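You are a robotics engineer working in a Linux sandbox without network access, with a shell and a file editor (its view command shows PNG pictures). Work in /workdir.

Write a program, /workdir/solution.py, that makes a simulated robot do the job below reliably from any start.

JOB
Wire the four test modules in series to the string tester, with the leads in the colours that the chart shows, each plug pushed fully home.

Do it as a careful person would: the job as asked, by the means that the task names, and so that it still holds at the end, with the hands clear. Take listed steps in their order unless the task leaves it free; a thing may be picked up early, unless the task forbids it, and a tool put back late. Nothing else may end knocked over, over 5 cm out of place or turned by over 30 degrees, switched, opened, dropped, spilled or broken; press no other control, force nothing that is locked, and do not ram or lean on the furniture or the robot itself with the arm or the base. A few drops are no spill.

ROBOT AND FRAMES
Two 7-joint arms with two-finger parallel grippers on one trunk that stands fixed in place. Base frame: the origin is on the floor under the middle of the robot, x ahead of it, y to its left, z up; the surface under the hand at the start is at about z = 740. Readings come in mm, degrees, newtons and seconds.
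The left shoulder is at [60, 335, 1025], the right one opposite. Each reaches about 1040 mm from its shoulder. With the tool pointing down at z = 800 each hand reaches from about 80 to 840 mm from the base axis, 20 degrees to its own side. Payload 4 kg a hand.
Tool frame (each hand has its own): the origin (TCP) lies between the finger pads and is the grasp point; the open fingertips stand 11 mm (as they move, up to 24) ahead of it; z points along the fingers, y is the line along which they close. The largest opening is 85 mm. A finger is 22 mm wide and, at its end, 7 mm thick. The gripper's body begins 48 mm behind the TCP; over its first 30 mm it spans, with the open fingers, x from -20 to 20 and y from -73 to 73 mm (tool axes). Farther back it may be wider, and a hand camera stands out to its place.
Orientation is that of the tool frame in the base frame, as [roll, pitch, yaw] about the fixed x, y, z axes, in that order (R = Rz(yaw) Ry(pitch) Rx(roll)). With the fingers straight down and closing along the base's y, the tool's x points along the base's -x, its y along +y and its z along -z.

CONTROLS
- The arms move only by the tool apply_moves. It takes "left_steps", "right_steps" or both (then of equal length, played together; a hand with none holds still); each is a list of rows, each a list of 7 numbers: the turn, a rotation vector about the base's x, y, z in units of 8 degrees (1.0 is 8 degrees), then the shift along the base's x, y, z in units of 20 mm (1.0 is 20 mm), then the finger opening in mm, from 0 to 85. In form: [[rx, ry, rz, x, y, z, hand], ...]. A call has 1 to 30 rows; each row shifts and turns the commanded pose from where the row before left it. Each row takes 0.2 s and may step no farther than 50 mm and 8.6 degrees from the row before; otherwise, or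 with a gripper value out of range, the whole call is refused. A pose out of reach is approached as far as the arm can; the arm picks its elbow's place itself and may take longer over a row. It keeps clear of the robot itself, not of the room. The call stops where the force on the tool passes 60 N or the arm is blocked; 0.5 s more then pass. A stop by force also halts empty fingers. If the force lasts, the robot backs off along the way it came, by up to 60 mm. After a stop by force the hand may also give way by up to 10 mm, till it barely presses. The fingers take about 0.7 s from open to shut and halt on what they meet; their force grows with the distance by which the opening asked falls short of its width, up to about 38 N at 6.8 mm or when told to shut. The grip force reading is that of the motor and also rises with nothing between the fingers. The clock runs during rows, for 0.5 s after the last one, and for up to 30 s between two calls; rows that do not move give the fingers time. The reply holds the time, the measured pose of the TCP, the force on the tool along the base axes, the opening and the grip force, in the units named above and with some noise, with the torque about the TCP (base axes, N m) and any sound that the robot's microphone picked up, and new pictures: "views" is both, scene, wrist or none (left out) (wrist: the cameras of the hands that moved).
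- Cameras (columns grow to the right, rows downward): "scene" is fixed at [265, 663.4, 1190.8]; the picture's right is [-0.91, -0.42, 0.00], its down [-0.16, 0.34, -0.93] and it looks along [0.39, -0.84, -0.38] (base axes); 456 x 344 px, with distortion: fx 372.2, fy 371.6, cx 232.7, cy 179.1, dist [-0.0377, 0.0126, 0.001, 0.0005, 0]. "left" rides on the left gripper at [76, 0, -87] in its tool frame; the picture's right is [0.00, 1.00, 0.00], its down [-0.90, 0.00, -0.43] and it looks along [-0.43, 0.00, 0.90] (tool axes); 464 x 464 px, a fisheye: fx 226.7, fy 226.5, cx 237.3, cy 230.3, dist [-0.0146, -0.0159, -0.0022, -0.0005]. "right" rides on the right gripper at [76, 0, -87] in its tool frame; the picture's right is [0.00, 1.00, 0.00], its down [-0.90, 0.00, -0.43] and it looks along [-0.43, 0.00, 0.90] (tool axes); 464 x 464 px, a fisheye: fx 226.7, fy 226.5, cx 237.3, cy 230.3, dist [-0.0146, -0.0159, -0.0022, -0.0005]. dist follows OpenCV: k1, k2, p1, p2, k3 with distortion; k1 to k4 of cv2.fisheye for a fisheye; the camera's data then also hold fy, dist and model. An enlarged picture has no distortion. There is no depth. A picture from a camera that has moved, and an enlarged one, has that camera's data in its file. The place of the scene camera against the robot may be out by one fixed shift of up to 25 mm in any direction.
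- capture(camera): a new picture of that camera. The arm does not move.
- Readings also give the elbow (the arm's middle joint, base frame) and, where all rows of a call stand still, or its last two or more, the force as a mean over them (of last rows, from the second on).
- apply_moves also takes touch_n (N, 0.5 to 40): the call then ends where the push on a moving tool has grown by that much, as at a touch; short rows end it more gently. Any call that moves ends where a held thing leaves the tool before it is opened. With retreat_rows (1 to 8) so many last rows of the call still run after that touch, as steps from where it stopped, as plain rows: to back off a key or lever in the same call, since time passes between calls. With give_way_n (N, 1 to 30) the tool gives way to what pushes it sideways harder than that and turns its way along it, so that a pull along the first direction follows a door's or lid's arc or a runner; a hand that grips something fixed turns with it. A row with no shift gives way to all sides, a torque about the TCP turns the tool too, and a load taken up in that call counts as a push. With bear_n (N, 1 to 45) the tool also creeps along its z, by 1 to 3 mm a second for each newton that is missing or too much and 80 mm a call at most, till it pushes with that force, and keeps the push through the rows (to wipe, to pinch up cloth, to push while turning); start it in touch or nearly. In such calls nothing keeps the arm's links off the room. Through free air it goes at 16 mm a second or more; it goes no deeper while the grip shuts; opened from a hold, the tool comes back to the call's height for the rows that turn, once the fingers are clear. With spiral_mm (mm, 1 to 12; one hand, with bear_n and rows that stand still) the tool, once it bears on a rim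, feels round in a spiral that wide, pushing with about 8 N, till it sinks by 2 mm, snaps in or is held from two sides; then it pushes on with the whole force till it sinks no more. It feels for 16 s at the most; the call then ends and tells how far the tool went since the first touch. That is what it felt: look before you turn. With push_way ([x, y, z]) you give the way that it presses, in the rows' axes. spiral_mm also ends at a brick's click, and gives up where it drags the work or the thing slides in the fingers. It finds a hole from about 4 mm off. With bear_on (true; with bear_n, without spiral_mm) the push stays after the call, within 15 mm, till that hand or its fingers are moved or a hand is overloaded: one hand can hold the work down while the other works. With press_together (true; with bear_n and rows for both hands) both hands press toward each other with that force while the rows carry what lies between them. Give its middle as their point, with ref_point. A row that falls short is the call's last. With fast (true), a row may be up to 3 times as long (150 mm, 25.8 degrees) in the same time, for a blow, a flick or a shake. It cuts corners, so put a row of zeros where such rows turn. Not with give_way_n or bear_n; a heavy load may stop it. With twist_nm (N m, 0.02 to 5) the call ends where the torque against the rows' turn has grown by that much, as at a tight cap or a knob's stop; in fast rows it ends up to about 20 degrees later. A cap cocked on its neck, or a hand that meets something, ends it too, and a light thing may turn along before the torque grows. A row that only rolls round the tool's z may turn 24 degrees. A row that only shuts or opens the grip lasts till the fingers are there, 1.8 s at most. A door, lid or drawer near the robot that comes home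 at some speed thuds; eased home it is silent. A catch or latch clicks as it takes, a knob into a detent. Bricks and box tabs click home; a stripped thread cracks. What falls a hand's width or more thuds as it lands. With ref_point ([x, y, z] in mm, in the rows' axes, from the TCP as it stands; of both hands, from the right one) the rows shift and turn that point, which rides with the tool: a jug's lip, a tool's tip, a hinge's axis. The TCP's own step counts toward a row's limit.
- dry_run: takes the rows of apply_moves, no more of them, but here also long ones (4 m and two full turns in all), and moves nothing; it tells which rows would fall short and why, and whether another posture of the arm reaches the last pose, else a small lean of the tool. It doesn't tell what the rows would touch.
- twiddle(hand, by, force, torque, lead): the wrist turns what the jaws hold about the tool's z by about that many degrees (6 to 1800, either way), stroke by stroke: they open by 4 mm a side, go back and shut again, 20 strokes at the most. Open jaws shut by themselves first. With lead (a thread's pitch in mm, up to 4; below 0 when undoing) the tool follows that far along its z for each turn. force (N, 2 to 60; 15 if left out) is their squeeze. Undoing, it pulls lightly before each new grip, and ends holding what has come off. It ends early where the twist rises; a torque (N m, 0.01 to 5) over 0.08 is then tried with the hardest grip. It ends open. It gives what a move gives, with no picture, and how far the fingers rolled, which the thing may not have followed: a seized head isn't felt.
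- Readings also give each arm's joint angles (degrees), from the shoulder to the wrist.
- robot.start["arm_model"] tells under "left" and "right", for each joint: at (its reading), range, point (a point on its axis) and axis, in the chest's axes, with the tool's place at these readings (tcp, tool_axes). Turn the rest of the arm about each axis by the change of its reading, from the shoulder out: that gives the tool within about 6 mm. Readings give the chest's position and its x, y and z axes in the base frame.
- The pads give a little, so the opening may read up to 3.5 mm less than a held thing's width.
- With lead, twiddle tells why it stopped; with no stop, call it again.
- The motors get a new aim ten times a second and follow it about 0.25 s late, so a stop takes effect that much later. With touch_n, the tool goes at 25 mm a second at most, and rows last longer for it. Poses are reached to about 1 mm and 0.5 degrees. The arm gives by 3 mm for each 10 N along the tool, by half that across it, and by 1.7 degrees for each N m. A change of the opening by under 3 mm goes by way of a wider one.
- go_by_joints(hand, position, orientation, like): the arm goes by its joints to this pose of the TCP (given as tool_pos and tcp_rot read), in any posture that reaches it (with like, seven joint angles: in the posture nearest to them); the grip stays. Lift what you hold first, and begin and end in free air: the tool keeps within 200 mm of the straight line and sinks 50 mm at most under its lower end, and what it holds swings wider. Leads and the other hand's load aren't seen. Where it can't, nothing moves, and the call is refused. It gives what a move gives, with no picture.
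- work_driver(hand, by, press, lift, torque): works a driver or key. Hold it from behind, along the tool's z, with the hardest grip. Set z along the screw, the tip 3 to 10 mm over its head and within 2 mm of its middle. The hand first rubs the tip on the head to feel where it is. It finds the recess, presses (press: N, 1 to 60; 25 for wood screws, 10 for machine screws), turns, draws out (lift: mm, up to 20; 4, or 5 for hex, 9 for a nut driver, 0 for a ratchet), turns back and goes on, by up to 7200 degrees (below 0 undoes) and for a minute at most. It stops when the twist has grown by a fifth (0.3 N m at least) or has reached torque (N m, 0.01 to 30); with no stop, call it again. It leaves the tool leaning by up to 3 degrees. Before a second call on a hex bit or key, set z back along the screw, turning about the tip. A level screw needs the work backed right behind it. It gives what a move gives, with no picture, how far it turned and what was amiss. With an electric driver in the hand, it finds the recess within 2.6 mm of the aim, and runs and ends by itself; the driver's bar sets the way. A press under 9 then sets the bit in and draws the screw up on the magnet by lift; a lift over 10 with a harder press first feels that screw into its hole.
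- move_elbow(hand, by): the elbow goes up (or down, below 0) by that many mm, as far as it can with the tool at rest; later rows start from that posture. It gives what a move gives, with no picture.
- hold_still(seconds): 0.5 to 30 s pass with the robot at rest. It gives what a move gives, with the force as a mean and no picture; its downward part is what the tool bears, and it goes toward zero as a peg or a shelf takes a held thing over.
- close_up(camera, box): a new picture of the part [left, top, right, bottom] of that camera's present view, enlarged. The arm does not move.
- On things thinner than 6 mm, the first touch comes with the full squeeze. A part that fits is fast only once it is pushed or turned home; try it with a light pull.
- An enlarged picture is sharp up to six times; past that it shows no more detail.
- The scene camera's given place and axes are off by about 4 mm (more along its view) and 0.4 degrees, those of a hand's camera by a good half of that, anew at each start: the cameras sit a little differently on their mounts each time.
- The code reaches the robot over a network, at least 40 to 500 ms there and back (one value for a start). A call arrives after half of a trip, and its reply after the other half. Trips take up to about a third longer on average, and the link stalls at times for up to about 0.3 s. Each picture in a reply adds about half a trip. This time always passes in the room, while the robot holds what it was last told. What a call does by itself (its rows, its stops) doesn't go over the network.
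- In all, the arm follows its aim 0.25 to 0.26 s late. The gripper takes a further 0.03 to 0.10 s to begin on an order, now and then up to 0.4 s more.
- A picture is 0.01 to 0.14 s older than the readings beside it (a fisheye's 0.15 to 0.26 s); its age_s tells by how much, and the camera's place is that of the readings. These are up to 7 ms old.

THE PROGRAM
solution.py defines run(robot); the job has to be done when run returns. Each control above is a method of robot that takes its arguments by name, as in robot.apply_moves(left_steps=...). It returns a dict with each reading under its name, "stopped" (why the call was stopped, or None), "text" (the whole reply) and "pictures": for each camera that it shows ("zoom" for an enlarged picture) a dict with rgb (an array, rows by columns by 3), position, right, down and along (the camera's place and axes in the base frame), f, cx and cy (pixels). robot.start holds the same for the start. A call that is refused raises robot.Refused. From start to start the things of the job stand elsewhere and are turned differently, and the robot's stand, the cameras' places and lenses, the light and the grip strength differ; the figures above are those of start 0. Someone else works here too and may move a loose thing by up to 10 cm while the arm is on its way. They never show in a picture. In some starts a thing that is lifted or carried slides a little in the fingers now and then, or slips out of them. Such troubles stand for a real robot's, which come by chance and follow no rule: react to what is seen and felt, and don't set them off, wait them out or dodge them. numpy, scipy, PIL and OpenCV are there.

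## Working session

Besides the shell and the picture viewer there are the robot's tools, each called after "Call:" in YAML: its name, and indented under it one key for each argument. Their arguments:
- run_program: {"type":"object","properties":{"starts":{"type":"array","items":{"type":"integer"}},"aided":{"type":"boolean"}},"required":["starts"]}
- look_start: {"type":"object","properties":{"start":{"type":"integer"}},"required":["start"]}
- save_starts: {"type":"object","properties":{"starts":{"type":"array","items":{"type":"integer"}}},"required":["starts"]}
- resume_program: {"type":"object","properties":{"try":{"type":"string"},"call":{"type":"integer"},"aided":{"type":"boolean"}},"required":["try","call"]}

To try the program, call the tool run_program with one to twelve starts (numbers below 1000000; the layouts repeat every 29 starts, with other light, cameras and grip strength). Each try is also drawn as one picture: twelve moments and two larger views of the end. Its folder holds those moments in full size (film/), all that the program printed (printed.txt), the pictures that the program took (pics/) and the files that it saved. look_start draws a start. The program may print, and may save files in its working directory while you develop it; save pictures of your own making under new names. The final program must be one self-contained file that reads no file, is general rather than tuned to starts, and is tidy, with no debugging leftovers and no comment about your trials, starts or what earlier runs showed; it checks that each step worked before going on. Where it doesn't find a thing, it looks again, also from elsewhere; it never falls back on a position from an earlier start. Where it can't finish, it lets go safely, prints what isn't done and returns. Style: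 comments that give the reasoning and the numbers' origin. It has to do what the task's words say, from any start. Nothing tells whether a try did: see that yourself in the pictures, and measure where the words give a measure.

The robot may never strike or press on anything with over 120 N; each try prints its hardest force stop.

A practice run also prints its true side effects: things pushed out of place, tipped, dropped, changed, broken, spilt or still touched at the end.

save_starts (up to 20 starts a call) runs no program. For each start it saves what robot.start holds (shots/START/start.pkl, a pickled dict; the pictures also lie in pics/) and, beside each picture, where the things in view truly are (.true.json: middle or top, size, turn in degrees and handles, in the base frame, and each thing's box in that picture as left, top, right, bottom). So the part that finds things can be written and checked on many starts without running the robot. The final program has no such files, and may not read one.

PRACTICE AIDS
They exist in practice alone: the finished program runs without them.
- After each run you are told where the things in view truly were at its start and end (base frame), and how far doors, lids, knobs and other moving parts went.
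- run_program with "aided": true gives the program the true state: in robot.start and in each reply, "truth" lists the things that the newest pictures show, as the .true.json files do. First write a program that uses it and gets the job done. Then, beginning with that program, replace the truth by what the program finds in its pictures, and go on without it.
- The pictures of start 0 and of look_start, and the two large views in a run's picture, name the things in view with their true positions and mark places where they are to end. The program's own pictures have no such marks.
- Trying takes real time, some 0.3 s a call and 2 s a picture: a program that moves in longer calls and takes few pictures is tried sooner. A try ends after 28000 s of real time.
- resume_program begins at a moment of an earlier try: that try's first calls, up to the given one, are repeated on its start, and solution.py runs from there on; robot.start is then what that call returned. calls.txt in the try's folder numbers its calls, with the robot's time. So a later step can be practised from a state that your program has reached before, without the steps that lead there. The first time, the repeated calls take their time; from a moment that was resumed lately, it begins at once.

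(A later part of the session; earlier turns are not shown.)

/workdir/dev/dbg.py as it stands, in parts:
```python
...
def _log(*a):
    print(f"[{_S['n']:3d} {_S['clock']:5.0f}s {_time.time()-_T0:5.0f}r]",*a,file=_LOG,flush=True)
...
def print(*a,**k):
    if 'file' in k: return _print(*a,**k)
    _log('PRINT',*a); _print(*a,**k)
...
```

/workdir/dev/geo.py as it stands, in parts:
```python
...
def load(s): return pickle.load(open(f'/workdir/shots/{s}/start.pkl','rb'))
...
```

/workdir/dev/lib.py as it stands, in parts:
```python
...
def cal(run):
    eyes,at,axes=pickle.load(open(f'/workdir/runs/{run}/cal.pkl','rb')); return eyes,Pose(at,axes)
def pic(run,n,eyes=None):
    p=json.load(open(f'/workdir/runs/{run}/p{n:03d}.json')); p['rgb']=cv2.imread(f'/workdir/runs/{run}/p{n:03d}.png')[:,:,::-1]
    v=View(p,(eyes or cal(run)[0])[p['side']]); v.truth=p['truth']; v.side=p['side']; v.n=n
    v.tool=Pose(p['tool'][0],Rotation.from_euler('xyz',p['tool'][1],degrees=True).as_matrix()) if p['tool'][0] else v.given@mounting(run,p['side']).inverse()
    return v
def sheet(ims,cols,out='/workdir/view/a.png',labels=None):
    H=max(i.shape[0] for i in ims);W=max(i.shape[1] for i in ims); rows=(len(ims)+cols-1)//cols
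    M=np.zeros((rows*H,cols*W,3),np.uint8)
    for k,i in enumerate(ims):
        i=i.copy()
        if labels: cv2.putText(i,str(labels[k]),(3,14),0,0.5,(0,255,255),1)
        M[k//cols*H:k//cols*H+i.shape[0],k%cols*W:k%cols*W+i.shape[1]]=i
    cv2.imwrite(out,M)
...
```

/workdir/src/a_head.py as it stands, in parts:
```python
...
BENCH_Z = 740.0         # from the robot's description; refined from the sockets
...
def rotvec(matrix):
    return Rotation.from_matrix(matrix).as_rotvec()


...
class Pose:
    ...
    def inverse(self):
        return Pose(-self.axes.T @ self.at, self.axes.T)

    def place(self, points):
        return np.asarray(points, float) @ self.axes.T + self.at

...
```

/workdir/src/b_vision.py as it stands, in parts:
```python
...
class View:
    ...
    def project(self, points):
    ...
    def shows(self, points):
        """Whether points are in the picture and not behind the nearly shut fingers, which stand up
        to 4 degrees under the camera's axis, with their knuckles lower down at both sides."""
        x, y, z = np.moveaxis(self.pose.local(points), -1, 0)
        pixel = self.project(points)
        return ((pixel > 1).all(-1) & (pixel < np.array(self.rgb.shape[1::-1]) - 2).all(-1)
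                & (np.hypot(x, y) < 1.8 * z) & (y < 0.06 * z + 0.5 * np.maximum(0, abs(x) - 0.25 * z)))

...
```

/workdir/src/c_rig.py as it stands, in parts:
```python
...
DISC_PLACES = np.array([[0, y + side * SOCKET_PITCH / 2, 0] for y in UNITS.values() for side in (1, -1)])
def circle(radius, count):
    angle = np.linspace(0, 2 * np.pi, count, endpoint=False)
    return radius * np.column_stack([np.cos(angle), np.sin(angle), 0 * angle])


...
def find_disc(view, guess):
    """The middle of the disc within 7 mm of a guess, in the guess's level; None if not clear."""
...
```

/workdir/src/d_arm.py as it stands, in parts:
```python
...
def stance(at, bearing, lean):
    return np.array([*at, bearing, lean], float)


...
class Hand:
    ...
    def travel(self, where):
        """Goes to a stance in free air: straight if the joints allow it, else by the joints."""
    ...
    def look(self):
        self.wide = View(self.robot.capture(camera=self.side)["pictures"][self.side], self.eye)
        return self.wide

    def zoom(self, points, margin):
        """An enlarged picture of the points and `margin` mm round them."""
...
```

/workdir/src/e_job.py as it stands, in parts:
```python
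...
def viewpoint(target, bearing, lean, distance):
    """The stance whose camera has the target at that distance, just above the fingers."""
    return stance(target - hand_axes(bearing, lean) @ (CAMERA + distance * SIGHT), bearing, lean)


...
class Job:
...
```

```bash
cd /workdir && cat src/e_job.py dev/build.py dev/dbg.py dev/lib.py dev/e6.py
```

```text
# ---------------------------------------------------------------------------------- the job

def hold(angle, bite):
    """A plug's pose in the tool frame with the fingers at `angle` to its pin.

    The pads end 23 mm ahead of the TCP and are 22 mm wide.  Their lower corner passes the plug's
    axis by `bite`; the other stays 4 mm behind its front, to clear the unit when the plug is home."""
    s, c = np.sin(np.radians(angle)), np.cos(np.radians(angle))
    axes = np.array([[-s, 0, -c], [0, 1, 0], [c, 0, -s]])
    return Pose(-axes @ [FRONT - 4 - 23 * c - 11 * s, 0, 23 * s + 11 * c - bite], axes)


def stance_for(held, centre, bearing, pitch):
    """The stance with its camera to `bearing` that puts a held plug at a place and a pitch."""
    pin = held.axes[:, 0]
    lean = pitch + np.degrees(np.arctan2(pin[2], -pin[0]))
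    return stance(centre - hand_axes(bearing, lean) @ held.at, bearing, lean)


class Plan:
    """One way for a hand to take a plug to its socket."""

    def __init__(self, rig, hand, plug, socket, angle, bite, near, skew):
        self.hand, self.plug, self.socket, self.choice = hand, plug, socket, (angle, bite, near, skew)
        self.held = hold(angle, bite)
        bearing, pitch = angles_of(plug.pose.axes[:, 0])
        bearing = (bearing + 180 - near + 180) % 360 - 180 + near
        self.grasp = stance_for(self.held, plug.pose.at, bearing, pitch)
        self.look = raised(self.grasp, 65)      # from here the whole plug shows above the fingers
        self.lifted = raised(self.grasp, 45)
        self.facing = 360 + angles_of(rig.row.axes[:, 0])[0] + skew
        self.home = rig.seat(socket).at
        # Half way up and over the bare bench, which is a plain ground to measure the plug against.
        self.show = stance_for(self.held, self.home + rig.row.axes @ [-105, 0, 45], self.facing, -55)
        self.post = post(rig.row, hand)

    def seated(self, held):
        return stance_for(held, self.home, self.facing, -90)

    def way_out(self, where):
        """Back along the fingers till they are clear of the plug, then up and away."""
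        back = where - [*(45 * hand_axes(*where[3:])[:, 2]), 0, 0]
        return [back, back + [-35, 0, 60, 0, 35], self.post]

    def route(self):
        seated = self.seated(self.held)
        return [raised(self.look, 40), self.look, self.grasp, self.lifted, self.show,
                raised(seated, 45), seated, *self.way_out(seated)]


def post(row, hand):
    """Where a hand waits: its camera then takes in its half of the bench and the sockets."""
    return stance(row.place([-210, 210 * hand.outward, 195]), 360, -5)


def viewpoint(target, bearing, lean, distance):
    """The stance whose camera has the target at that distance, just above the fingers."""
    return stance(target - hand_axes(bearing, lean) @ (CAMERA + distance * SIGHT), bearing, lean)


def apart(a, b):
    """How unlike two sightings of plugs are; about 1 for 30 mm or 45 degrees."""
    return (np.linalg.norm((a.pose.at - b.pose.at)[:2]) / 30
            + np.linalg.norm(a.pose.axes[:, 0] - b.pose.axes[:, 0]) / 0.8)


def pairings(plugs):
    if not plugs:
        yield []
    for other in plugs[1:]:
        for rest in pairings([p for p in plugs[1:] if p is not other]):
            yield [(plugs[0], other)] + rest


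class Job:
    def __init__(self, robot):
        self.robot, self.hands = robot, [Hand(robot, side) for side in HANDS]
        self.rig, self.views, self.loose, self.blue_pairs = None, [], [], []

    # ------------------------------------------------------------------------------ setting up

    def set_up(self):
        """Finds the sockets and calibrates both cameras on them."""
        for ahead in (480, 560, 400):
            for hand in self.hands:
                hand.travel(stance([ahead, 210 * hand.outward, BENCH_Z + 230], 360, -8))
                view = hand.look()
                # Most of what lies under the hand is bare bench.
                patch = grid(np.arange(0, 160, 8), np.arange(0, 260, 8) * hand.outward, BENCH_Z)
                bench = np.median(view.read(view.rgb, patch + [ahead, 0, 0]).reshape(-1, 3), 0)
                hand.eye["gain"] = hand.eye["gain"] * BENCH_RGB / bench
                view.rgb *= (BENCH_RGB / bench).astype(np.float32)
            wide = [hand.wide for hand in self.hands]
            row = find_row(wide)
            if row is not None:
                break
        else:
            raise Failed("the row of sockets was not found")
        sights, discs = [], row.place(DISC_PLACES)
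        for hand in self.hands:
            side = hand.outward
            # Each of its two modules from one side and from the front, which is how plugs go in.
            for y, bearing, lean in ((155, 360 + 70 * side, 10), (155, 360, -25),
                                     (295, 360, -50), (295, 360 - 80 * side, 15)):
                module = row.place([0, y * side, 0])
                hand.travel(viewpoint(module, bearing, lean, 190))
                view = hand.zoom(module, 50)
                for number, guess in enumerate(discs):
                    middle = find_disc(view, guess)
                    if middle is not None:
                        sights.append((hand.side, view, number, view.project(middle)))
            hand.travel(post(row, hand))
        row, mounts = calibrate(row, sights)
        for hand in self.hands:
            hand.eye["mount"] = mounts[hand.side]
        faces = row.place(DISC_PLACES[:, None] + circle(6, 12))
        self.rig = Rig(row, mosaic(wide, "red", faces)[0].mean(1))

    # ------------------------------------------------------------------------------ looking

    def survey(self, colours, shift=(0, 0, 0)):
        """Lists the loose plugs of these colours, as many as are not yet in a socket."""
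        rig, self.views, self.loose = self.rig, [], []
        for hand in self.hands:
            hand.travel(post(rig.row, hand) + [*shift, 0, 0])
        self.views = [hand.look() for hand in self.hands]
        for colour in colours:
            found = []
            for hand, view in zip(self.hands, self.views):
                points = rig.row.place(grid(np.arange(-340, 90, 2.0), np.arange(-90, 500, 2.0) * hand.outward, 0))
                points = grid(np.arange(points[..., 0].min(), points[..., 0].max(), 2.0),
                              np.arange(points[..., 1].min(), points[..., 1].max(), 2.0), rig.bench + HALF_WIDTH)
                for plug in spot_plugs(view, colour, points, 2.0):
                    if not any(self.in_line(view, plug, rig.seat(socket)) for socket in rig.seated):
                        # Discs and solar cells look a little like plugs.
                        plug.score -= 0.15 * (rig.row.local(plug.pose.at)[0] > -25)
                        found.append(plug)
            wanted = sum(2 for link in CHART if link[0] == colour) - list(rig.seated.values()).count(colour)
            found, plugs = distinct(found), []
            for plug in found[:wanted + 4]:
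                if len(plugs) < wanted:
                    plug = plug if plug.score > 0.65 else self.examine(plug)
                    if plug.score > 0.55:
                        plugs = distinct(plugs + [plug])
            self.loose += plugs

    @staticmethod
    def in_line(view, plug, seat):
        """Whether a sighting is only the look of a seated plug from that view."""
        pixels = view.project(seat.place([[s, 0, 0] for s in range(-30, 15, 5)]))
        return np.linalg.norm(pixels - view.project(plug.pose.at), axis=1).min() * view.mm_per_pixel(seat.at) < 10

    def examine(self, plug):
        """The plug as an enlarged picture from the nearer hand shows it."""
        hand = min(self.hands, key=lambda hand: abs(hand.pose.at[1] - plug.pose.at[1]))
        view = hand.zoom(plug.pose.at, 55)
        plug = measure_plug([view], plug, self.rig.bench)
        plug.view = view
        return plug

    def clutter(self, plug):
        """The share of the room for the fingers, and of the plug itself, that other things cover."""
        beside = plug.pose.place([[s, t, -5] for s in range(-20, 17, 3) for t in (-20, -16, -12, 12, 16, 20)])
        on_top = plug.pose.place([[s, 0, 7] for s in range(-28, 15, 2)])
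        colours = {link[0] for link in CHART}
        return ((np.max([mosaic(self.views, c, beside)[0] for c in colours], 0) > 0.45).mean()
                + (mosaic(self.views, plug.colour, on_top)[0] < 0.45).mean())

    def pair_up(self, plugs):
        """The likeliest way to pair blue plugs into leads, and its cost.  A lead lies where it was
        last seen, or else with its two plugs side by side."""
        def cost(a, b):
            fresh = 1.5 + min(4, abs(np.linalg.norm(a.pose.at - b.pose.at) - 42) / 25
                              + np.linalg.norm(a.pose.axes[:, 0] - b.pose.axes[:, 0]) / 0.6)
            return min([fresh] + [min(2.5, apart(a, c)) + min(2.5, apart(b, d))
                                  for pair in self.blue_pairs for c, d in (pair, pair[::-1])])

        return min(((sum(cost(*pair) for pair in pairs), pairs) for pairs in pairings(plugs)),
                   key=lambda option: option[0])

    # ------------------------------------------------------------------------------ choosing

    def next_step(self, shift):
        """The plugs that could go in next, each with its socket, the best first."""
        rig = self.rig
        todo = [link for link in CHART if not all(socket in rig.seated for socket in link[1:])]
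        begun = [link for link in todo if any(socket in rig.seated for socket in link[1:])]
        self.survey(sorted({link[0] for link in todo}), shift)
        if begun:
            colour, *sockets = begun[0]
            plugs = [plug for plug in self.loose if plug.colour == colour]
            if len(plugs) != 2 * sum(link[0] == colour for link in todo) - 1:
                raise Failed(f"not all loose {colour} plugs were found")
            plug = min(plugs, key=lambda plug: self.pair_up([p for p in plugs if p is not plug])[0])
            if colour == "blue":
                self.blue_pairs = self.pair_up([p for p in plugs if p is not plug])[1]
            return [(plug, socket) for socket in sockets if socket not in rig.seated]
        options = []
        for colour in sorted({link[0] for link in todo}):
            links = [link for link in todo if link[0] == colour]
            plugs = [plug for plug in self.loose if plug.colour == colour]
            if len(plugs) != 2 * len(links):
                continue
            pairs = sorted(self.pair_up(plugs)[1], key=lambda pair: -pair[0].pose.at[1] - pair[1].pose.at[1])
            if colour == "blue":
                self.blue_pairs = pairs
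            for link, pair in zip(links, pairs):
                clutter = [self.clutter(plug) for plug in pair]
                bend = np.mean([plug.pose.place([-230, 0, 0]) for plug in pair], 0)
                for (first, second), socket in itertools.product(((0, 1), (1, 0)), link[1:]):
                    cost = (10 * clutter[first] + 5 * clutter[second]
                            + 0.3 * (pair[first].pose.at[0] < pair[second].pose.at[0])
                            + np.linalg.norm(bend - rig.sockets[socket]) / 400 - pair[first].pose.at[0] / 300)
                    options.append((cost, pair[first], socket))
        if not options:
            raise Failed("no lead was found with both its plugs")
        return [option[1:] for option in sorted(options, key=lambda option: option[0])]

    def fits(self, plan):
        """Whether the hand clears everything on its way down to the plug."""
        others = [plug for plug in self.loose if apart(plug, plan.plug) > 0.6]
        return self.rig.clearance(between([plan.look, plan.grasp], 20), others) > 1.0

    def plan(self, plug, socket):
        """The best plan for a plug, with the posture to begin it in."""
        side = self.rig.row.local((plug.pose.at + 2 * self.rig.sockets[socket]) / 3)[1]
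        best = None
        hands = sorted(self.hands, key=lambda hand: -hand.outward * side)
        for angle, hand, skew, near in itertools.product((66, 78, 54), hands, (0, 20), (360, 310, 410)):
            plans = (Plan(self.rig, hand, plug, socket, angle, bite, near, -skew * hand.outward)
                     for bite in (4.5, 2.5))
            plan = next(filter(self.fits, plans), None)
            if plan is None or (near != 360 and abs(plan.grasp[3] - 360) <= 180):
                continue
            room, posture = hand.best_posture(plan.route())
            if best is None or room > best[0]:
                best = room, plan, posture
            if room > ROOM:
                break
        if best is None or best[0] < 0:
            raise Failed(f"the {plug.colour} plug lies where no hand can take it")
        return best[1:]

    # ------------------------------------------------------------------------------ one plug

    def make_way(self, plan):
        """Moves the idle hand aside, so that the hands stay 400 mm apart."""
        idle = self.hands[plan.hand is self.hands[0]]
        needed = max(idle.outward * where[1] for where in plan.route()) + 400
        if idle.outward * idle.stance[1] < needed - 30:
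            idle.travel(stance([idle.stance[0] - 50, idle.outward * needed, idle.stance[2] + 30], 360, 0))

    def pick(self, plan, first_view):
        """Looks at the plug from close by and grips it.  Gives the plan as it stands then."""
        hand, views = plan.hand, [first_view]
        for attempt in range(3):
            hand.must_go(*([] if attempt else [raised(plan.look, 40)]), plan.look)
            view = hand.zoom(plan.plug.pose.at, 45)
            plug = measure_plug(views + [view], plan.plug, self.rig.bench, trusted=True)
            if plug.score < 0.7:
                plug = max(plug, measure_plug([view], plan.plug, self.rig.bench, trusted=True),
                           key=lambda plug: plug.score)
            if plug.score < 0.55:
                raise Failed("the plug is no longer where it was seen")
            moved, views = apart(plug, plan.plug), []
            angle, bite, _, skew = plan.choice
            plans = (Plan(self.rig, hand, plug, plan.socket, angle, bite, plan.grasp[3], skew) for bite in (4.5, 2.5, 1.0))
            plan = next(filter(self.fits, plans), None)
            if plan is None:
                raise Failed("there is no room for the fingers")
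            if moved < 0.5:
                break
        hand.must_go(raised(plan.grasp, 20))
        hand.go(plan.grasp, touch_n=8)
        if hand.pose.at[2] > plan.grasp[2] + 3:
            raise Failed("the fingers came down on something")
        hand.grip(0)
        if not 12.5 < hand.width < 17:
            raise Failed(f"the fingers shut to {hand.width:.1f} mm, which is not a plug")
        return plan

    def look_in_hand(self, plan, held):
        """The plug's pose in the tool frame."""
        hand = plan.hand
        expected = hand.pose @ held
        view = hand.zoom(expected.place([[TIP, 0, 0], [BOOT_END, 0, 0]]), 12)
        pose, share = measure_held(view, plan.plug.colour, expected)
        if share < 0.55 or hand.width < 12.5:
            raise Failed("the plug does not sit well in the fingers")
        return hand.pose.inverse() @ pose

    def push_in(self, plan, held):
        """Sets the pin over the hole and pushes.  Tells whether the plug went home."""
        hand, seated = plan.hand, plan.seated(held)
        pin = TIP - FRONT
        hand.must_go(raised(seated, pin + 29), raised(seated, pin + 4))
        hand.play([[0] * 7] * 3, bear_n=20, spiral_mm=5, push_way=[0, 0, -1],
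                  ref_point=(hand.pose.axes @ held.place([TIP, 0, 0])).tolist())
        proud = (hand.pose @ held).at[2] - plan.home[2]
        return "snap" in hand.reply["text"] or abs(proud) < 1.5

    def proud(self, view, socket, colour):
        """By how much a plug stands out of its socket in a view; None if there is none to be seen."""
        seat = self.rig.seat(socket)
        fits = [fit_outline([view], seat.shifted(out * UP).nudged([0, 0, 0, roll, 0, 0]),
                            lambda v, p, reach: tint_edges(v, colour, p, reach),
                            [3, 0.4, 0.4, 0.4, 0.02, 0.02], [3, 2, 1, 1])
                for out, roll in ((0, 0), (0, np.pi / 4), (6, 0))]
        pose, share, _ = max(fits, key=lambda fit: fit[1])
        return pose.at[2] - seat.at[2] if share > 0.45 else None

    def wire(self, plug, socket):
        plug = plug if plug.view is not None else self.examine(plug)
        if plug.score < 0.55:
            raise Failed("what looked like a plug is none")
        plan, posture = self.plan(plug, socket)
        hand = plan.hand
        self.make_way(plan)
        hand.take_posture(posture)
        try:
            plan = self.pick(plan, plug.view)
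        except Failed:
            hand.grip(OPEN)
            hand.go(raised(hand.stance, 90), plan.post)
            raise
        try:
            held = plan.held
            hand.must_go(plan.lifted, plan.show)
            for attempt in range(3):
                held = self.look_in_hand(plan, held)
                if self.push_in(plan, held):
                    break
                hand.must_go(raised(plan.seated(held), 45), plan.show)
            else:
                raise Failed("the pin did not go in")
        except Failed:
            if hand.width > 8:
                hand.go(plan.lifted)
                hand.go(plan.grasp, touch_n=4)
            hand.grip(OPEN)
            hand.go(raised(hand.stance, 90), plan.post)
            raise
        hand.grip(OPEN)
        back, *away = plan.way_out(hand.stance)
        hand.go(back)
        proud = self.proud(hand.zoom(self.rig.seat(socket).place([-8, 0, 0]), 35), socket, plug.colour)
        hand.go(*away)
        if proud is None:
            raise Failed("the plug did not stay in")
        self.rig.seated[socket] = plug.colour

    def work(self):
        self.set_up()
        failures = 0
        while len(self.rig.seated) < 2 * len(CHART) and failures < 6:
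            try:
                shift = ((0, 0, 0), (-50, 40, 0), (30, -50, 20))[failures % 3]
                plug, socket = self.next_step(shift)[0]
                self.wire(plug, socket)
                print(f"{socket}: {plug.colour} plug is in")
                failures = 0
            except Failed as failure:
                print("trying again:", failure)
                failures += 1


def run(robot):
    job = Job(robot)
    try:
        job.work()
    except Failed as failure:
        print("stopped:", failure)
import sys,glob
parts=[open(f).read().rstrip('\n') for f in sorted(glob.glob('/workdir/src/[a-z]_*.py'))]
parts+=[open(f).read().rstrip('\n') for f in sys.argv[1:]]
open('/workdir/solution.py','w').write('\n\n\n'.join(parts)+'\n')
compile(open('/workdir/solution.py').read(),'solution.py','exec')
# ---- debugging tail (never part of the final program)
import time as _time, json as _json, pickle as _pickle
np.set_printoptions(precision=2,suppress=True,linewidth=220)
_LOG=open('dbg.txt','w'); _T0=_time.time(); _S={'n':0,'clock':0,'truth':[],'last':{}}
def _log(*a):
    print(f"[{_S['n']:3d} {_S['clock']:5.0f}s {_time.time()-_T0:5.0f}r]",*a,file=_LOG,flush=True)
def _pl(p):
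    b,q=angles_of(p.pose.axes[:,0]); tt=[np.array(t['centre']) for t in _S['truth'] if t['name']==p.colour+' banana plug']
    e=''
    if tt: t=min(tt,key=lambda t:np.linalg.norm(t-p.pose.at)); e=f" err{(p.pose.at-t).round(1)}"
    return f"{p.colour}{p.pose.at.round(1)} b{b:.0f} p{q:.0f} s{p.score:.2f}{e}"
class _Spy:
    def __init__(s,r): s._r=r; s.start=r.start; s.Refused=r.Refused
    def __getattr__(s,k):
        f=getattr(s._r,k)
        def g(**kw):
            try: o=f(**kw)
            except s._r.Refused as e: _log('REFUSED',k,e); raise
            _S['n']+=1; _S['clock']=o.get('clock',_S['clock'])
            if 'left_tool_pos' in o: _S['last']=o
            if o.get('truth'): _S['truth']=o['truth']
            ex=[l[:200] for l in o['text'].split('\n') if any(w in l for w in('heard','stopped','out of reach','first touch','short','slid','left the'))]
            if ex: _log('   >>',k,' | '.join(ex))
            if k=='go_by_joints': _log('   joints',kw['hand'],np.round(kw['like']),'->',np.round(o[kw['hand']+'_joint angles']))
            for cam,p in (o.get('pictures') or {}).items():
                _S['pic']=_S.get('pic',0)+1
                cv2.imwrite(f"p{_S['n']:03d}.png",np.asarray(p['rgb'])[:,:,::-1])
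                _json.dump({**{a:(np.asarray(b).tolist() if not isinstance(b,str) else b) for a,b in p.items() if a!='rgb'},'side':kw.get('camera'),'truth':o.get('truth'),'tool':[_S['last'].get(kw.get('camera','')+x) for x in('_tool_pos','_tcp_rot')]},open(f"p{_S['n']:03d}.json",'w'))
            return o
        return g
def _wrap(cls,name,after):
    f=getattr(cls,name) if cls else globals()[name]
    def g(*a,**k):
        o=f(*a,**k); after(o,*a,**k); return o
    if cls: setattr(cls,name,g)
    else: globals()[name]=g
def _setup(o,j):
    _log('rig',j.rig.row.at,np.degrees(rotvec(j.rig.row.axes)),[h.eye['mount']*[1,1,1,57,57,57] for h in j.hands],{k:int(v[1]) for k,v in j.rig.sockets.items()})
    _pickle.dump(({h.side:h.eye for h in j.hands},j.rig.row.at,j.rig.row.axes),open('cal.pkl','wb'))
_wrap(Job,'set_up',_setup)
def _cal(o,row,sights):
    r=[]
    for side,v,n,px in sights:
        v.pose=v.given.nudged(o[1][side]); d=o[0].place(DISC_PLACES[n]); r.append(np.linalg.norm(v.project(d)-px)*v.mm_per_pixel(d))
    _log('cal',len(r),np.round(r,2))
_wrap(None,'calibrate',_cal)
_wrap(Job,'survey',lambda o,j,*a:_log('survey','; '.join(_pl(p) for p in j.loose)))
_wrap(None,'measure_plug',lambda o,v,*a,**k:_log('  measure',len(v),_pl(o)))
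_wrap(Job,'next_step',lambda o,j,*a:_log('NEXT',_pl(o[0][0]),o[0][1],'clutter %.2f'%j.clutter(o[0][0])))
_wrap(Job,'plan',lambda o,j,*a:_log('  plan',o[0].hand.side,o[0].choice,o[0].grasp.round(),'repose' if o[1] is not None else ''))
_wrap(Job,'pick',lambda o,j,*a:_log('  picked w',o.hand.width,'err',o.hand.pose.at-o.grasp[:3],o.choice))
def _held(o,v,c,e):
    _log('  held',e.local(o[0].at),np.degrees(rotvec(e.axes.T@o[0].axes)),'share %.2f'%o[1],_pl(Plug(c,o[0],0)))
_wrap(None,'measure_held',_held)
def _push(o,j,plan,held):
    h=plan.hand; P=h.pose@held
    _log('  push',o,'off',P.at-plan.home,'tilt',P.axes[:2,0]*57,'F',h.reply[h.side+'_force'],'w',h.width)
_wrap(Job,'push_in',_push)
_wrap(Job,'proud',lambda o,j,v,s,c:_log('  proud',s,o,[t['centre'] for t in _S['truth'] if 'plug' in t['name'] and np.linalg.norm(np.array(t['centre'])-j.rig.sockets[s])<40]))
_run=run; _print=print
def print(*a,**k):
    if 'file' in k: return _print(*a,**k)
    _log('PRINT',*a); _print(*a,**k)
def run(robot):
    r=_Spy(robot); _run(r)
    r.capture(camera='left'); r.capture(camera='right')
    _print('real',round(_time.time()-_T0),'cpu',round(_time.process_time()))
import sys,glob,json,pickle,re,os
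sys.path.insert(0,'/workdir/dev')
for f in sorted(glob.glob('/workdir/src/[a-y]_*.py')): exec(compile(open(f).read(),f,'exec'))
from geo import load,truth,loadpic
np.set_printoptions(precision=2,suppress=True,linewidth=200)
def eye0(): return {'mount':np.zeros(6),'gain':np.ones(3)}
def draw(view,poses,sc=2,parts=('body','boot','pin')):
    im=cv2.resize(np.clip(view.rgb,0,255).astype(np.uint8)[:,:,::-1],None,fx=sc,fy=sc,interpolation=cv2.INTER_CUBIC)
    for pose in poses:
        pts,_,_=outline(view,pose,parts)
        for u,v in (view.project(pose.place(pts))+.5)*sc-.5: cv2.circle(im,(int(u*8),int(v*8)),9,(0,255,0),-1,cv2.LINE_AA,3)
    return im
def cal(run):
    eyes,at,axes=pickle.load(open(f'/workdir/runs/{run}/cal.pkl','rb')); return eyes,Pose(at,axes)
def pic(run,n,eyes=None):
    p=json.load(open(f'/workdir/runs/{run}/p{n:03d}.json')); p['rgb']=cv2.imread(f'/workdir/runs/{run}/p{n:03d}.png')[:,:,::-1]
    v=View(p,(eyes or cal(run)[0])[p['side']]); v.truth=p['truth']; v.side=p['side']; v.n=n
    v.tool=Pose(p['tool'][0],Rotation.from_euler('xyz',p['tool'][1],degrees=True).as_matrix()) if p['tool'][0] else v.given@mounting(run,p['side']).inverse()
    return v
def sheet(ims,cols,out='/workdir/view/a.png',labels=None):
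    H=max(i.shape[0] for i in ims);W=max(i.shape[1] for i in ims); rows=(len(ims)+cols-1)//cols
    M=np.zeros((rows*H,cols*W,3),np.uint8)
    for k,i in enumerate(ims):
        i=i.copy()
        if labels: cv2.putText(i,str(labels[k]),(3,14),0,0.5,(0,255,255),1)
        M[k//cols*H:k//cols*H+i.shape[0],k%cols*W:k%cols*W+i.shape[1]]=i
    cv2.imwrite(out,M)
def logs(run,key):
    return [(int(l[1:4]),l) for l in open(f'/workdir/runs/{run}/dbg.txt') if key in l]

def mounting(run,side):
    d=load(int(run.split('start')[1])%29); T=Pose(d[side+'_tool_pos'],Rotation.from_euler('xyz',d[side+'_tcp_rot'],degrees=True).as_matrix())
    return T.inverse()@View(d['pictures'][side],eye0()).given
def _work(self):
    self.set_up(); self.survey(['black','blue','red'])
    for col in ('blue','red','black'):
        p=min([p for p in self.loose if p.colour==col],key=self.clutter); h=self.hands[int(p.pose.at[1]<self.rig.row.at[1])]
        plan=Plan(self.rig,h,p,'tester -',66,4.5,360,0)
        self.make_way(plan)
        b=plan.grasp[3]
        for bb,lean,D in ((b,-13.5,150),(b,24,170),(b+(80 if b<360 else -80),30,170)):
            h.travel(viewpoint(p.pose.at,bb,lean,D)); h.zoom(p.pose.at,38); _log('SHOT',_pl(p))
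        for h in self.hands: h.travel(post(self.rig.row,h))
Job.work=_work
```

```bash
cd /workdir && cat runs/009_start2/dbg.txt; echo; cat runs/009_start3/dbg.txt; echo; cat runs/009_start3/calls.txt | cut -c1-200 | head -70; cat dev/geo.py; ls runs/009_start2
```

```text
[  3    16s    16r]    joints right [-12.  21. -40. 101.  21.  56. -36.] -> [-11.  21. -38. 101.  20.  56. -35.]
[ 23    50s    61r] cal 16 [1.29 1.07 0.1  0.22 0.34 0.41 0.71 0.68 0.38 0.27 0.26 0.19 0.19 0.22 0.36 0.47]
[ 23    50s    61r] rig [699.06 -55.04 776.81] [0.06 0.   0.09] [array([ 0.2 ,  1.69,  1.28, -0.11, -0.03, -0.1 ]), array([ 2.56,  0.76,  2.26,  0.03,  0.07, -0.1 ])] {'module 1 +': 264, 'module 1 -': 214, 'module 2 +': 74, 'module 2 -': 124, 'tester +': -80, 'tester -': -30, 'module 3 +': -235, 'module 3 -': -185, 'module 4 +': -325, 'module 4 -': -375}
[ 27    52s    66r] survey black[501.4 188.3 748.8] b80 p0 s0.88 err[ 2.4 -0.7  1.8]; black[460.8 198.2 748.8] b80 p0 s0.83 err[2.8 1.2 1.8]; blue[597.  198.6 748.8] b81 p0 s0.93 err[2.  1.6 1.8]; blue[ 573.1 -364.   748.8] b-79 p0 s0.93 err[3.1 1.  1.8]; blue[ 608.  -346.   748.8] b-82 p0 s0.93 err[2.  1.  1.8]; blue[520.6 -62.6 748.8] b121 p0 s0.91 err[3.6 2.4 1.8]; blue[555.7 205.1 748.8] b81 p0 s0.91 err[1.7 1.1 1.8]; blue[554.8 -41.5 748.8] b117 p0 s0.90 err[3.8 1.5 1.8]; red[ 504.5 -294.   748.8] b-63 p0 s0.99 err[2.5 3.  1.8]; red[ 531.6 -279.2  748.8] b-69 p0 s0.98 err[2.6 2.8 1.8]
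[ 29    63s    76r]    joints right [  34.   50.  -17.   84.   32.   56. -125.] -> [  33.   50.  -18.   83.   32.   57. -125.]
[ 31    64s    79r] SHOT blue[520.6 -62.6 748.8] b121 p0 s0.91 err[3.6 2.4 1.8]
[ 33    66s    81r] SHOT blue[520.6 -62.6 748.8] b121 p0 s0.91 err[3.6 2.4 1.8]
[ 35    70s    86r] SHOT blue[520.6 -62.6 748.8] b121 p0 s0.91 err[3.6 2.4 1.8]
[ 40    80s    97r] SHOT red[ 504.5 -294.   748.8] b-63 p0 s0.99 err[2.5 3.  1.8]
[ 42    82s   100r] SHOT red[ 504.5 -294.   748.8] b-63 p0 s0.99 err[2.5 3.  1.8]
[ 44    85s   104r] SHOT red[ 504.5 -294.   748.8] b-63 p0 s0.99 err[2.5 3.  1.8]
[ 49    95s   115r] SHOT black[501.4 188.3 748.8] b80 p0 s0.88 err[ 2.4 -0.7  1.8]
[ 51    97s   117r] SHOT black[501.4 188.3 748.8] b80 p0 s0.88 err[ 2.4 -0.7  1.8]
[ 53   100s   122r] SHOT black[501.4 188.3 748.8] b80 p0 s0.88 err[ 2.4 -0.7  1.8]

[  3    16s    16r]    joints right [-12.  22. -40. 101.  21.  56. -36.] -> [-11.  21. -38. 101.  20.  56. -35.]
[ 12    31s    37r]    >> go_by_joints stopped (left hand): the force on the tool passed its limit at 73 N (the readings are from after the stop); the commanded pose is now the measured one
[ 12    31s    37r]    joints left [ 27.  62.  44.  44. -23.  86.  80.] -> [ 36.  48.  31. 113.   2. -10.  -2.]
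[ 24    57s    68r] cal 16 [0.02 0.07 0.39 0.5  0.26 0.17 0.12 0.11 0.11 0.07 0.21 0.19 0.28 0.31 0.08 0.11]
[ 24    57s    68r] rig [698.22 -55.58 776.33] [-0.05  0.   -0.1 ] [array([-1.48, -0.83, -3.49,  0.06, -0.12,  0.15]), array([ 1.94, -2.19,  0.77,  0.03, -0.  , -0.08])] {'module 1 +': 264, 'module 1 -': 214, 'module 2 +': 74, 'module 2 -': 124, 'tester +': -80, 'tester -': -30, 'module 3 +': -235, 'module 3 -': -185, 'module 4 +': -325, 'module 4 -': -375}
[ 28    60s    74r] survey black[490.5 189.  748.3] b95 p0 s0.90 err[ 1.5 -3.   1.3]; black[532.4 190.7 748.3] b93 p0 s0.88 err[ 1.4 -3.3  1.3]; blue[ 495.5 -380.6  748.3] b-74 p0 s0.95 err[0.5 0.4 1.3]; blue[ 535.4 -368.   748.3] b-73 p0 s0.94 err[0.4 1.  1.3]; blue[617.5 213.6 748.3] b111 p0 s0.93 err[ 0.5 -1.4  1.3]; blue[578.8 198.1 748.3] b111 p0 s0.92 err[ 1.8 -1.9  1.3]; blue[597.3 -69.7 748.3] b88 p0 s0.89 err[1.3 0.3 1.3]; blue[639.4 -71.  748.3] b87 p0 s0.89 err[ 1.4 -0.   1.3]; red[ 530.7 -250.5  748.3] b-121 p0 s0.97 err[0.7 1.5 1.3]; red[ 494.4 -229.8  748.3] b-121 p0 s0.83 err[0.4 1.2 1.3]
[ 31    66s    80r] SHOT blue[617.5 213.6 748.3] b111 p0 s0.93 err[ 0.5 -1.4  1.3]
[ 33    68s    84r] SHOT blue[617.5 213.6 748.3] b111 p0 s0.93 err[ 0.5 -1.4  1.3]
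[ 34    72s    87r]    joints left [  5.  77. -13.  18.   2. 114. -22.] -> [  5.  76. -17.  19.   5. 113. -22.]
[ 36    74s    90r] SHOT blue[617.5 213.6 748.3] b111 p0 s0.93 err[ 0.5 -1.4  1.3]
[ 41    84s   100r] SHOT red[ 530.7 -250.5  748.3] b-121 p0 s0.97 err[0.7 1.5 1.3]
[ 43    86s   104r] SHOT red[ 530.7 -250.5  748.3] b-121 p0 s0.97 err[0.7 1.5 1.3]
[ 44    92s   109r]    >> go_by_joints stopped (right hand): the arm was blocked (hand on something outside); the commanded pose is now the measured one
[ 44    92s   109r]    joints right [-10.  59. -27.  63.   8.  88. -33.] -> [ 42.  51.  36. 100. 121. -14. -56.]
[ 46    96s   116r] SHOT red[ 530.7 -250.5  748.3] b-121 p0 s0.97 err[0.7 1.5 1.3]
[ 51   106s   126r] SHOT black[490.5 189.  748.3] b95 p0 s0.90 err[ 1.5 -3.   1.3]
[ 53   109s   129r] SHOT black[490.5 189.  748.3] b95 p0 s0.90 err[ 1.5 -3.   1.3]
[ 55   112s   133r] SHOT black[490.5 189.  748.3] b95 p0 s0.90 err[ 1.5 -3.   1.3]

1 5.7 s apply_moves
2 5.9 s capture
3 16.1 s go_by_joints
4 18.2 s apply_moves
5 18.4 s capture
6 21.8 s apply_moves
7 22.0 s close_up
8 25.2 s apply_moves
9 25.4 s close_up
10 27.9 s apply_moves
11 28.1 s close_up
12 31.4 s go_by_joints
13 35.3 s apply_moves
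14 35.5 s close_up
15 39.0 s apply_moves
16 42.1 s apply_moves
17 42.3 s close_up
18 45.5 s apply_moves
19 45.8 s close_up
20 48.9 s apply_moves
21 49.1 s close_up
22 53.6 s apply_moves
23 53.8 s close_up
24 57.2 s apply_moves
25 58.6 s apply_moves
26 60.0 s apply_moves
27 60.2 s capture
28 60.5 s capture
29 63.0 s apply_moves
30 66.0 s apply_moves
31 66.2 s close_up
32 68.4 s apply_moves
33 68.6 s close_up
34 72.4 s go_by_joints
35 73.7 s apply_moves
36 73.9 s close_up
37 76.7 s apply_moves
38 78.6 s apply_moves
39 80.7 s apply_moves
40 83.5 s apply_moves
41 83.7 s close_up
42 85.9 s apply_moves
43 86.2 s close_up
44 91.5 s go_by_joints
45 96.4 s apply_moves
46 96.6 s close_up
47 98.9 s apply_moves
48 101.2 s apply_moves
49 103.1 s apply_moves
50 106.5 s apply_moves
51 106.7 s close_up
52 108.9 s apply_moves
53 109.1 s close_up
54 112.5 s apply_moves
55 112.7 s close_up
56 115.0 s apply_moves
57 117.0 s apply_moves
58 117.4 s capture
59 117.7 s capture
import numpy as np,cv2,json,pickle
def load(s): return pickle.load(open(f'/workdir/shots/{s}/start.pkl','rb'))
def truth(s):
    out=[]
    for c in ('scene','left','right'):
        for t in json.load(open(f'/workdir/shots/{s}/pics/000_{c}.true.json'))['things']:
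            t.pop('box',None)
            if t not in out: out.append(t)
    return out
def loadpic(path):
    p=json.load(open(path[:-4]+'.json'))
    p={k:(np.array(v) if isinstance(v,list) else v) for k,v in p.items()}
    p['rgb']=cv2.imread(path)[:,:,::-1].copy()
    return p
def project(p,P):
    d=np.asarray(P,float)-p['position']
    x,y,z=d@p['right'],d@p['down'],d@p['along']
    fy=p.get('fy',p['f'])
    if p.get('model')=='fisheye':
        r=np.hypot(x,y)+1e-9; th=np.arctan2(r,z); k=p['dist']; t2=th*th
        s=th*(1+t2*(k[0]+t2*(k[1]+t2*(k[2]+t2*k[3]))))/r
        u,v=x*s,y*s
    else:
        u,v=x/z,y/z
        if p.get('model')=='radial':
            k=p['dist']; r2=u*u+v*v; g=1+r2*(k[0]+r2*(k[1]+r2*k[4]))
            u,v=u*g+2*k[2]*u*v+k[3]*(r2+2*u*u), v*g+k[2]*(r2+2*v*v)+2*k[3]*u*v
    return np.stack([p['cx']+p['f']*u,p['cy']+fy*v],-1)
def topdown(p,z,x0=330,x1=900,y0=-550,y1=550,res=1.0):
    xs=np.arange(x1,x0,-res); ys=np.arange(y1,y0,-res)
    X,Y=np.meshgrid(xs,ys,indexing='ij')
    uv=project(p,np.stack([X,Y,np.full_like(X,z)],-1)).astype(np.float32)
    return cv2.remap(p['rgb'],uv[...,0],uv[...,1],cv2.INTER_CUBIC)
cal.pkl
calls.txt
dbg.txt
film
film.png
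p002.json
p002.png
p005.json
p005.png
p007.json
p007.png
p009.json
p009.png
p011.json
p011.png
p013.json
p013.png
p016.json
p016.png
p018.json
p018.png
p020.json
p020.png
p022.json
p022.png
p026.json
p026.png
p027.json
p027.png
p031.json
p031.png
p033.json
p033.png
p035.json
p035.png
p040.json
p040.png
p042.json
p042.png
p044.json
p044.png
p049.json
p049.png
p051.json
p051.png
p053.json
p053.png
p056.json
p056.png
p057.json
p057.png
pics
printed.txt
solution.py
```

```bash
cd /workdir && cat runs/009_start2/p007.json | python3 -c "
import json,sys
d=json.load(sys.stdin)
for k,v in d.items():
    if k!='truth': print(k,v)
for t in d['truth']: print(t)
"; cat > dev/t8.py <<'E'
from lib import *
run=sys.argv[1]
eyes,row=cal(run)
ims=[]
ns=[int(f[-7:-4]) for f in sorted(glob.glob(f'/workdir/runs/{run}/p0*.png'))][2:10]
for n in ns:
    v=pic(run,n)
    im=cv2.resize(np.clip(v.rgb,0,255).astype(np.uint8)[:,:,::-1],None,fx=1,fy=1)
    for d in row.place(DISC_PLACES):
        if v.shows(d[None])[0]:
            for u,w in v.project(d+circle(10,24)): cv2.circle(im,(int(u*8),int(w*8)),6,(0,255,0),-1,cv2.LINE_AA,3)
    ims.append(im)
    print(n,v.side,v.rgb.shape,v.focal,v.centre,(v.tool.inverse()@v.given).at, np.degrees(rotvec((v.tool.inverse()@v.given).axes)))
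sheet(ims,4,labels=ns)
E
cd dev && python3 t8.py 009_start2
```

```text
position [731.9, 173.1, 948.5]
right [0.9395, -0.3426, 0.0022]
down [-0.2802, -0.7644, 0.5807]
along [-0.1973, -0.546, -0.8142]
f 778.9
cx 241.1
cy 428.6
age_s 0.22
side left
tool [[700.9, 88.0, 876.1], [179.9, 10.0, 70.0]]
{'name': 'black tester lead', 'centre': [449.0, 53.0, 743.0], 'corners': [[415.0, -39.0, 742.0], [440.0, -46.0, 742.0], [493.0, 161.0, 747.0], [452.0, 169.0, 747.0]], 'top_z': 747.0}
{'name': 'black banana plug', 'centre': [458.0, 197.0, 747.0], 'size': [14.0, 14.0, 61.0], 'yaw': 31.0, 'tilt': 90, 'foot_top_z': [740.0, 754.0]}
{'name': 'black banana plug', 'centre': [499.0, 189.0, 747.0], 'size': [14.0, 14.0, 61.0], 'yaw': 121.0, 'tilt': 90, 'foot_top_z': [740.0, 754.0]}
{'name': 'red tester lead', 'centre': [454.0, -160.0, 743.0], 'corners': [[395.0, -75.0, 742.0], [489.0, -271.0, 747.0], [519.0, -255.0, 747.0], [420.0, -62.0, 742.0]], 'top_z': 747.0}
{'name': 'red banana plug', 'centre': [502.0, -297.0, 747.0], 'size': [14.0, 14.0, 61.0], 'yaw': 169.0, 'tilt': 90, 'foot_top_z': [740.0, 754.0]}
{'name': 'red banana plug', 'centre': [529.0, -282.0, 747.0], 'size': [14.0, 14.0, 61.0], 'yaw': 59.0, 'tilt': 90, 'foot_top_z': [740.0, 754.0]}
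{'name': 'blue link lead', 'centre': [555.0, 82.0, 743.0], 'corners': [[526.0, 10.0, 742.0], [555.0, 0.0, 742.0], [591.0, 169.0, 747.0], [549.0, 176.0, 747.0]], 'top_z': 747.0}
{'name': 'blue banana plug', 'centre': [554.0, 204.0, 747.0], 'size': [14.0, 14.0, 61.0], 'yaw': 131.0, 'tilt': 90, 'foot_top_z': [740.0, 754.0]}
{'name': 'blue banana plug', 'centre': [595.0, 197.0, 747.0], 'size': [14.0, 14.0, 61.0], 'yaw': 123.0, 'tilt': 90, 'foot_top_z': [740.0, 754.0]}
{'name': 'blue link lead', 'centre': [594.0, -159.0, 744.0], 'corners': [[531.0, -90.0, 747.0], [619.0, -232.0, 746.0], [647.0, -220.0, 743.0], [564.0, -69.0, 747.0]], 'top_z': 747.0}
{'name': 'blue banana plug', 'centre': [517.0, -65.0, 747.0], 'size': [14.0, 14.0, 61.0], 'yaw': -166.0, 'tilt': 90, 'foot_top_z': [740.0, 754.0]}
{'name': 'blue banana plug', 'centre': [551.0, -43.0, 747.0], 'size': [14.0, 14.0, 61.0], 'yaw': -164.0, 'tilt': 90, 'foot_top_z': [740.0, 754.0]}
{'name': 'blue link lead', 'centre': [568.0, -238.0, 744.0], 'corners': [[538.0, -168.0, 747.0], [565.0, -337.0, 747.0], [602.0, -319.0, 747.0], [573.0, -164.0, 746.0]], 'top_z': 748.0}
{'name': 'blue banana plug', 'centre': [570.0, -365.0, 747.0], 'size': [14.0, 14.0, 61.0], 'yaw': 40.0, 'tilt': 90, 'foot_top_z': [740.0, 754.0]}
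{'name': 'blue banana plug', 'centre': [606.0, -347.0, 747.0], 'size': [14.0, 14.0, 61.0], 'yaw': 19.0, 'tilt': 90, 'foot_top_z': [740.0, 754.0]}
7 left (464, 464, 3) [778.9 778.9] [241.1 428.6] [ 76.62   0.18 -87.03] [-20.   -19.99  88.44]
9 left (464, 464, 3) [779.7 779.7] [237.2 424.6] [ 76.23  -0.81 -86.82] [-19.95 -19.9   88.42]
11 left (464, 464, 3) [766.6 766.6] [233.2 419.5] [ 76.27  -0.97 -86.45] [-20.   -19.89  88.46]
13 left (464, 464, 3) [779.7 779.7] [233.  424.3] [ 74.91  -0.8  -87.26] [-19.87 -20.05  88.34]
16 right (464, 464, 3) [782.8 782.8] [233. 417.] [ 76.16  -0.55 -87.62] [-19.92 -20.07  88.4 ]
18 right (464, 464, 3) [779.7 779.7] [237.2 424.6] [ 76.57   0.1  -87.09] [-19.87 -19.98  88.42]
20 right (464, 464, 3) [778.9 778.9] [229.1 430.2] [ 76.63   0.46 -86.5 ] [-19.96 -19.9   88.45]
22 right (464, 464, 3) [783.6 783.6] [235.1 429.3] [ 75.29   0.93 -87.4 ] [-19.95 -19.97  88.44]
```

View /workdir/view/a.png

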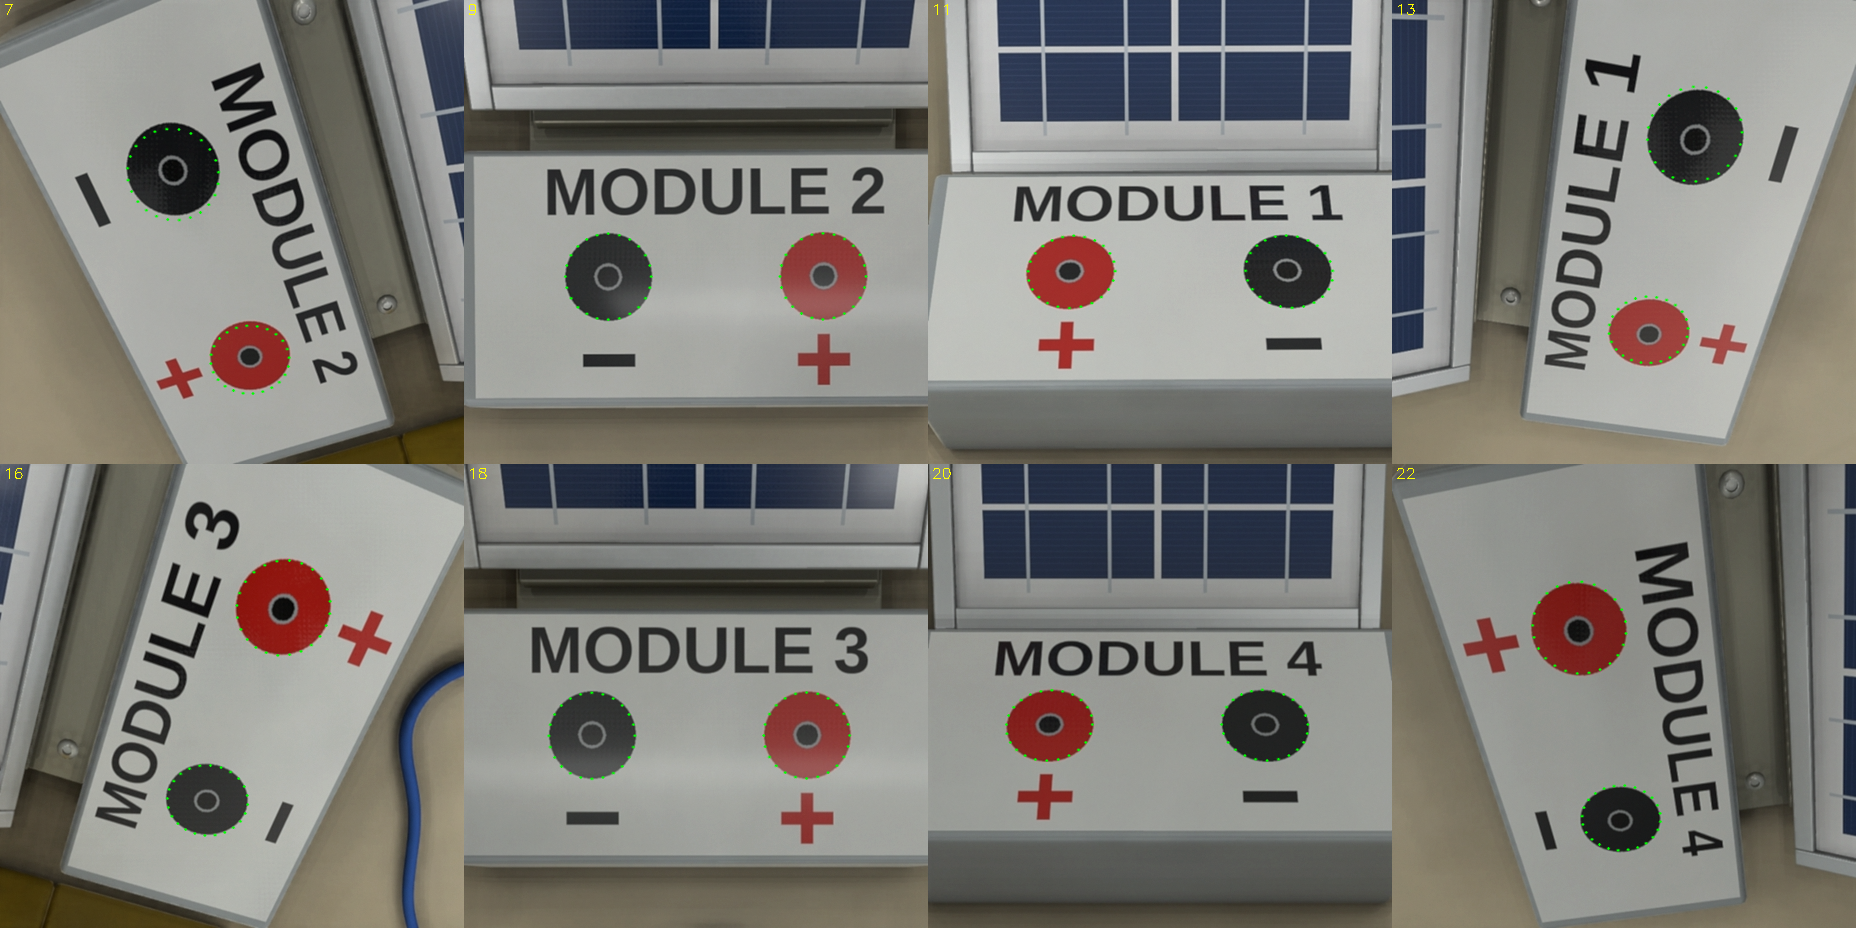

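```bash
cd /workdir && cat > dev/e7.py <<'E'
def _work(self):
    h=self.hands[0]
    h.travel(stance([480, 210, BENCH_Z + 230], 360, -8)); h.look()
    for y, bearing, lean, D in ((100, 430, 10,190), (100, 360, -25,190),(240, 360, -50,190),(240,360,-20,260),(100,320,-10,200),(100,360,-60,170)):
        module=np.array([697.7,y,775])
        h.travel(viewpoint(module,bearing,lean,D))
        _log('move',h.reply['left_tool_pos'],h.reply['left_tcp_rot'],'aim',h.aim.at)
        for t in (0,0.5,1.0):
            if t: r=self.robot.hold_still(seconds=t); _log(' hold',r['left_tool_pos'],r['left_tcp_rot'])
            v=h.zoom(module,50); r=_S['last']
            _log(' SHOT',r['left_tool_pos'],r['left_tcp_rot'],v.given.at,[v.project(find_disc(v,module+[0,s,0])) for s in(25,-25)])
    r=self.robot.close_up(camera='left',box=[100,100,200,200]); _print(r['text'][:600]); _print(list(r))
Job.work=_work
E
python3 dev/build.py dev/dbg.py dev/e7.py
```

```text
(no output)
```

Call:
run_program:
  starts: [2]
  aided: true

```text
start 2: the program ran to its end; ended at 40 s after 41 calls; force stops 0; side effects: none; picture: runs/010_start2/film.png
truly, at the start (base frame, mm): black tester lead middle [449.0, 53.0, 743.0]; black banana plug middle [458.0, 197.0, 747.0], turned 31.0 degrees; black banana plug middle [499.0, 189.0, 747.0], turned 121.0 degrees; red tester lead middle [454.0, -160.0, 743.0]; red banana plug middle [502.0, -297.0, 747.0], turned 169.0 degrees; red banana plug middle [529.0, -282.0, 747.0], turned 59.0 degrees; blue link lead middle [555.0, 82.0, 743.0]; blue banana plug middle [554.0, 204.0, 747.0], turned 131.0 degrees; blue banana plug middle [595.0, 197.0, 747.0], turned 123.0 degrees; blue link lead middle [594.0, -159.0, 744.0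]; blue banana plug middle [517.0, -65.0, 747.0], turned -166.0 degrees; blue banana plug middle [551.0, -43.0, 747.0], turned -164.0 degrees; blue link lead middle [568.0, -238.0, 744.0]; blue banana plug middle [570.0, -365.0, 747.0], turned 40.0 degrees; blue banana plug middle [606.0, -347.0, 747.0], turned 19.0 degrees
truly, at the end (base frame, mm): black tester lead middle [449.0, 53.0, 743.0]; black banana plug middle [458.0, 197.0, 747.0], turned 31.0 degrees; black banana plug middle [499.0, 189.0, 747.0], turned 121.0 degrees; red tester lead middle [454.0, -160.0, 743.0]; red banana plug middle [502.0, -297.0, 747.0], turned 169.0 degrees; red banana plug middle [529.0, -282.0, 747.0], turned 59.0 degrees; blue link lead middle [555.0, 82.0, 743.0]; blue banana plug middle [554.0, 204.0, 747.0], turned 131.0 degrees; blue banana plug middle [595.0, 197.0, 747.0], turned 123.0 degrees; blue link lead middle [594.0, -159.0, 744.0]; blue banana plug middle [517.0, -65.0, 747.0], turned -166.0 degrees; blue banana plug middle [551.0, -43.0, 747.0], turned -164.0 degrees; blue link lead middle [568.0, -238.0, 744.0]; blue banana plug middle [570.0, -365.0, 747.0], turned 40.0 degrees; blue banana plug middle [606.0, -347.0, 747.0], turned 19.0 degrees
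3.09 times; it has an f, cx and cy of its own
['stopped', 'text', '3.09 times; it has an f, cx and cy of its own', 'truth', 'pictures']
real 55 cpu 1
```

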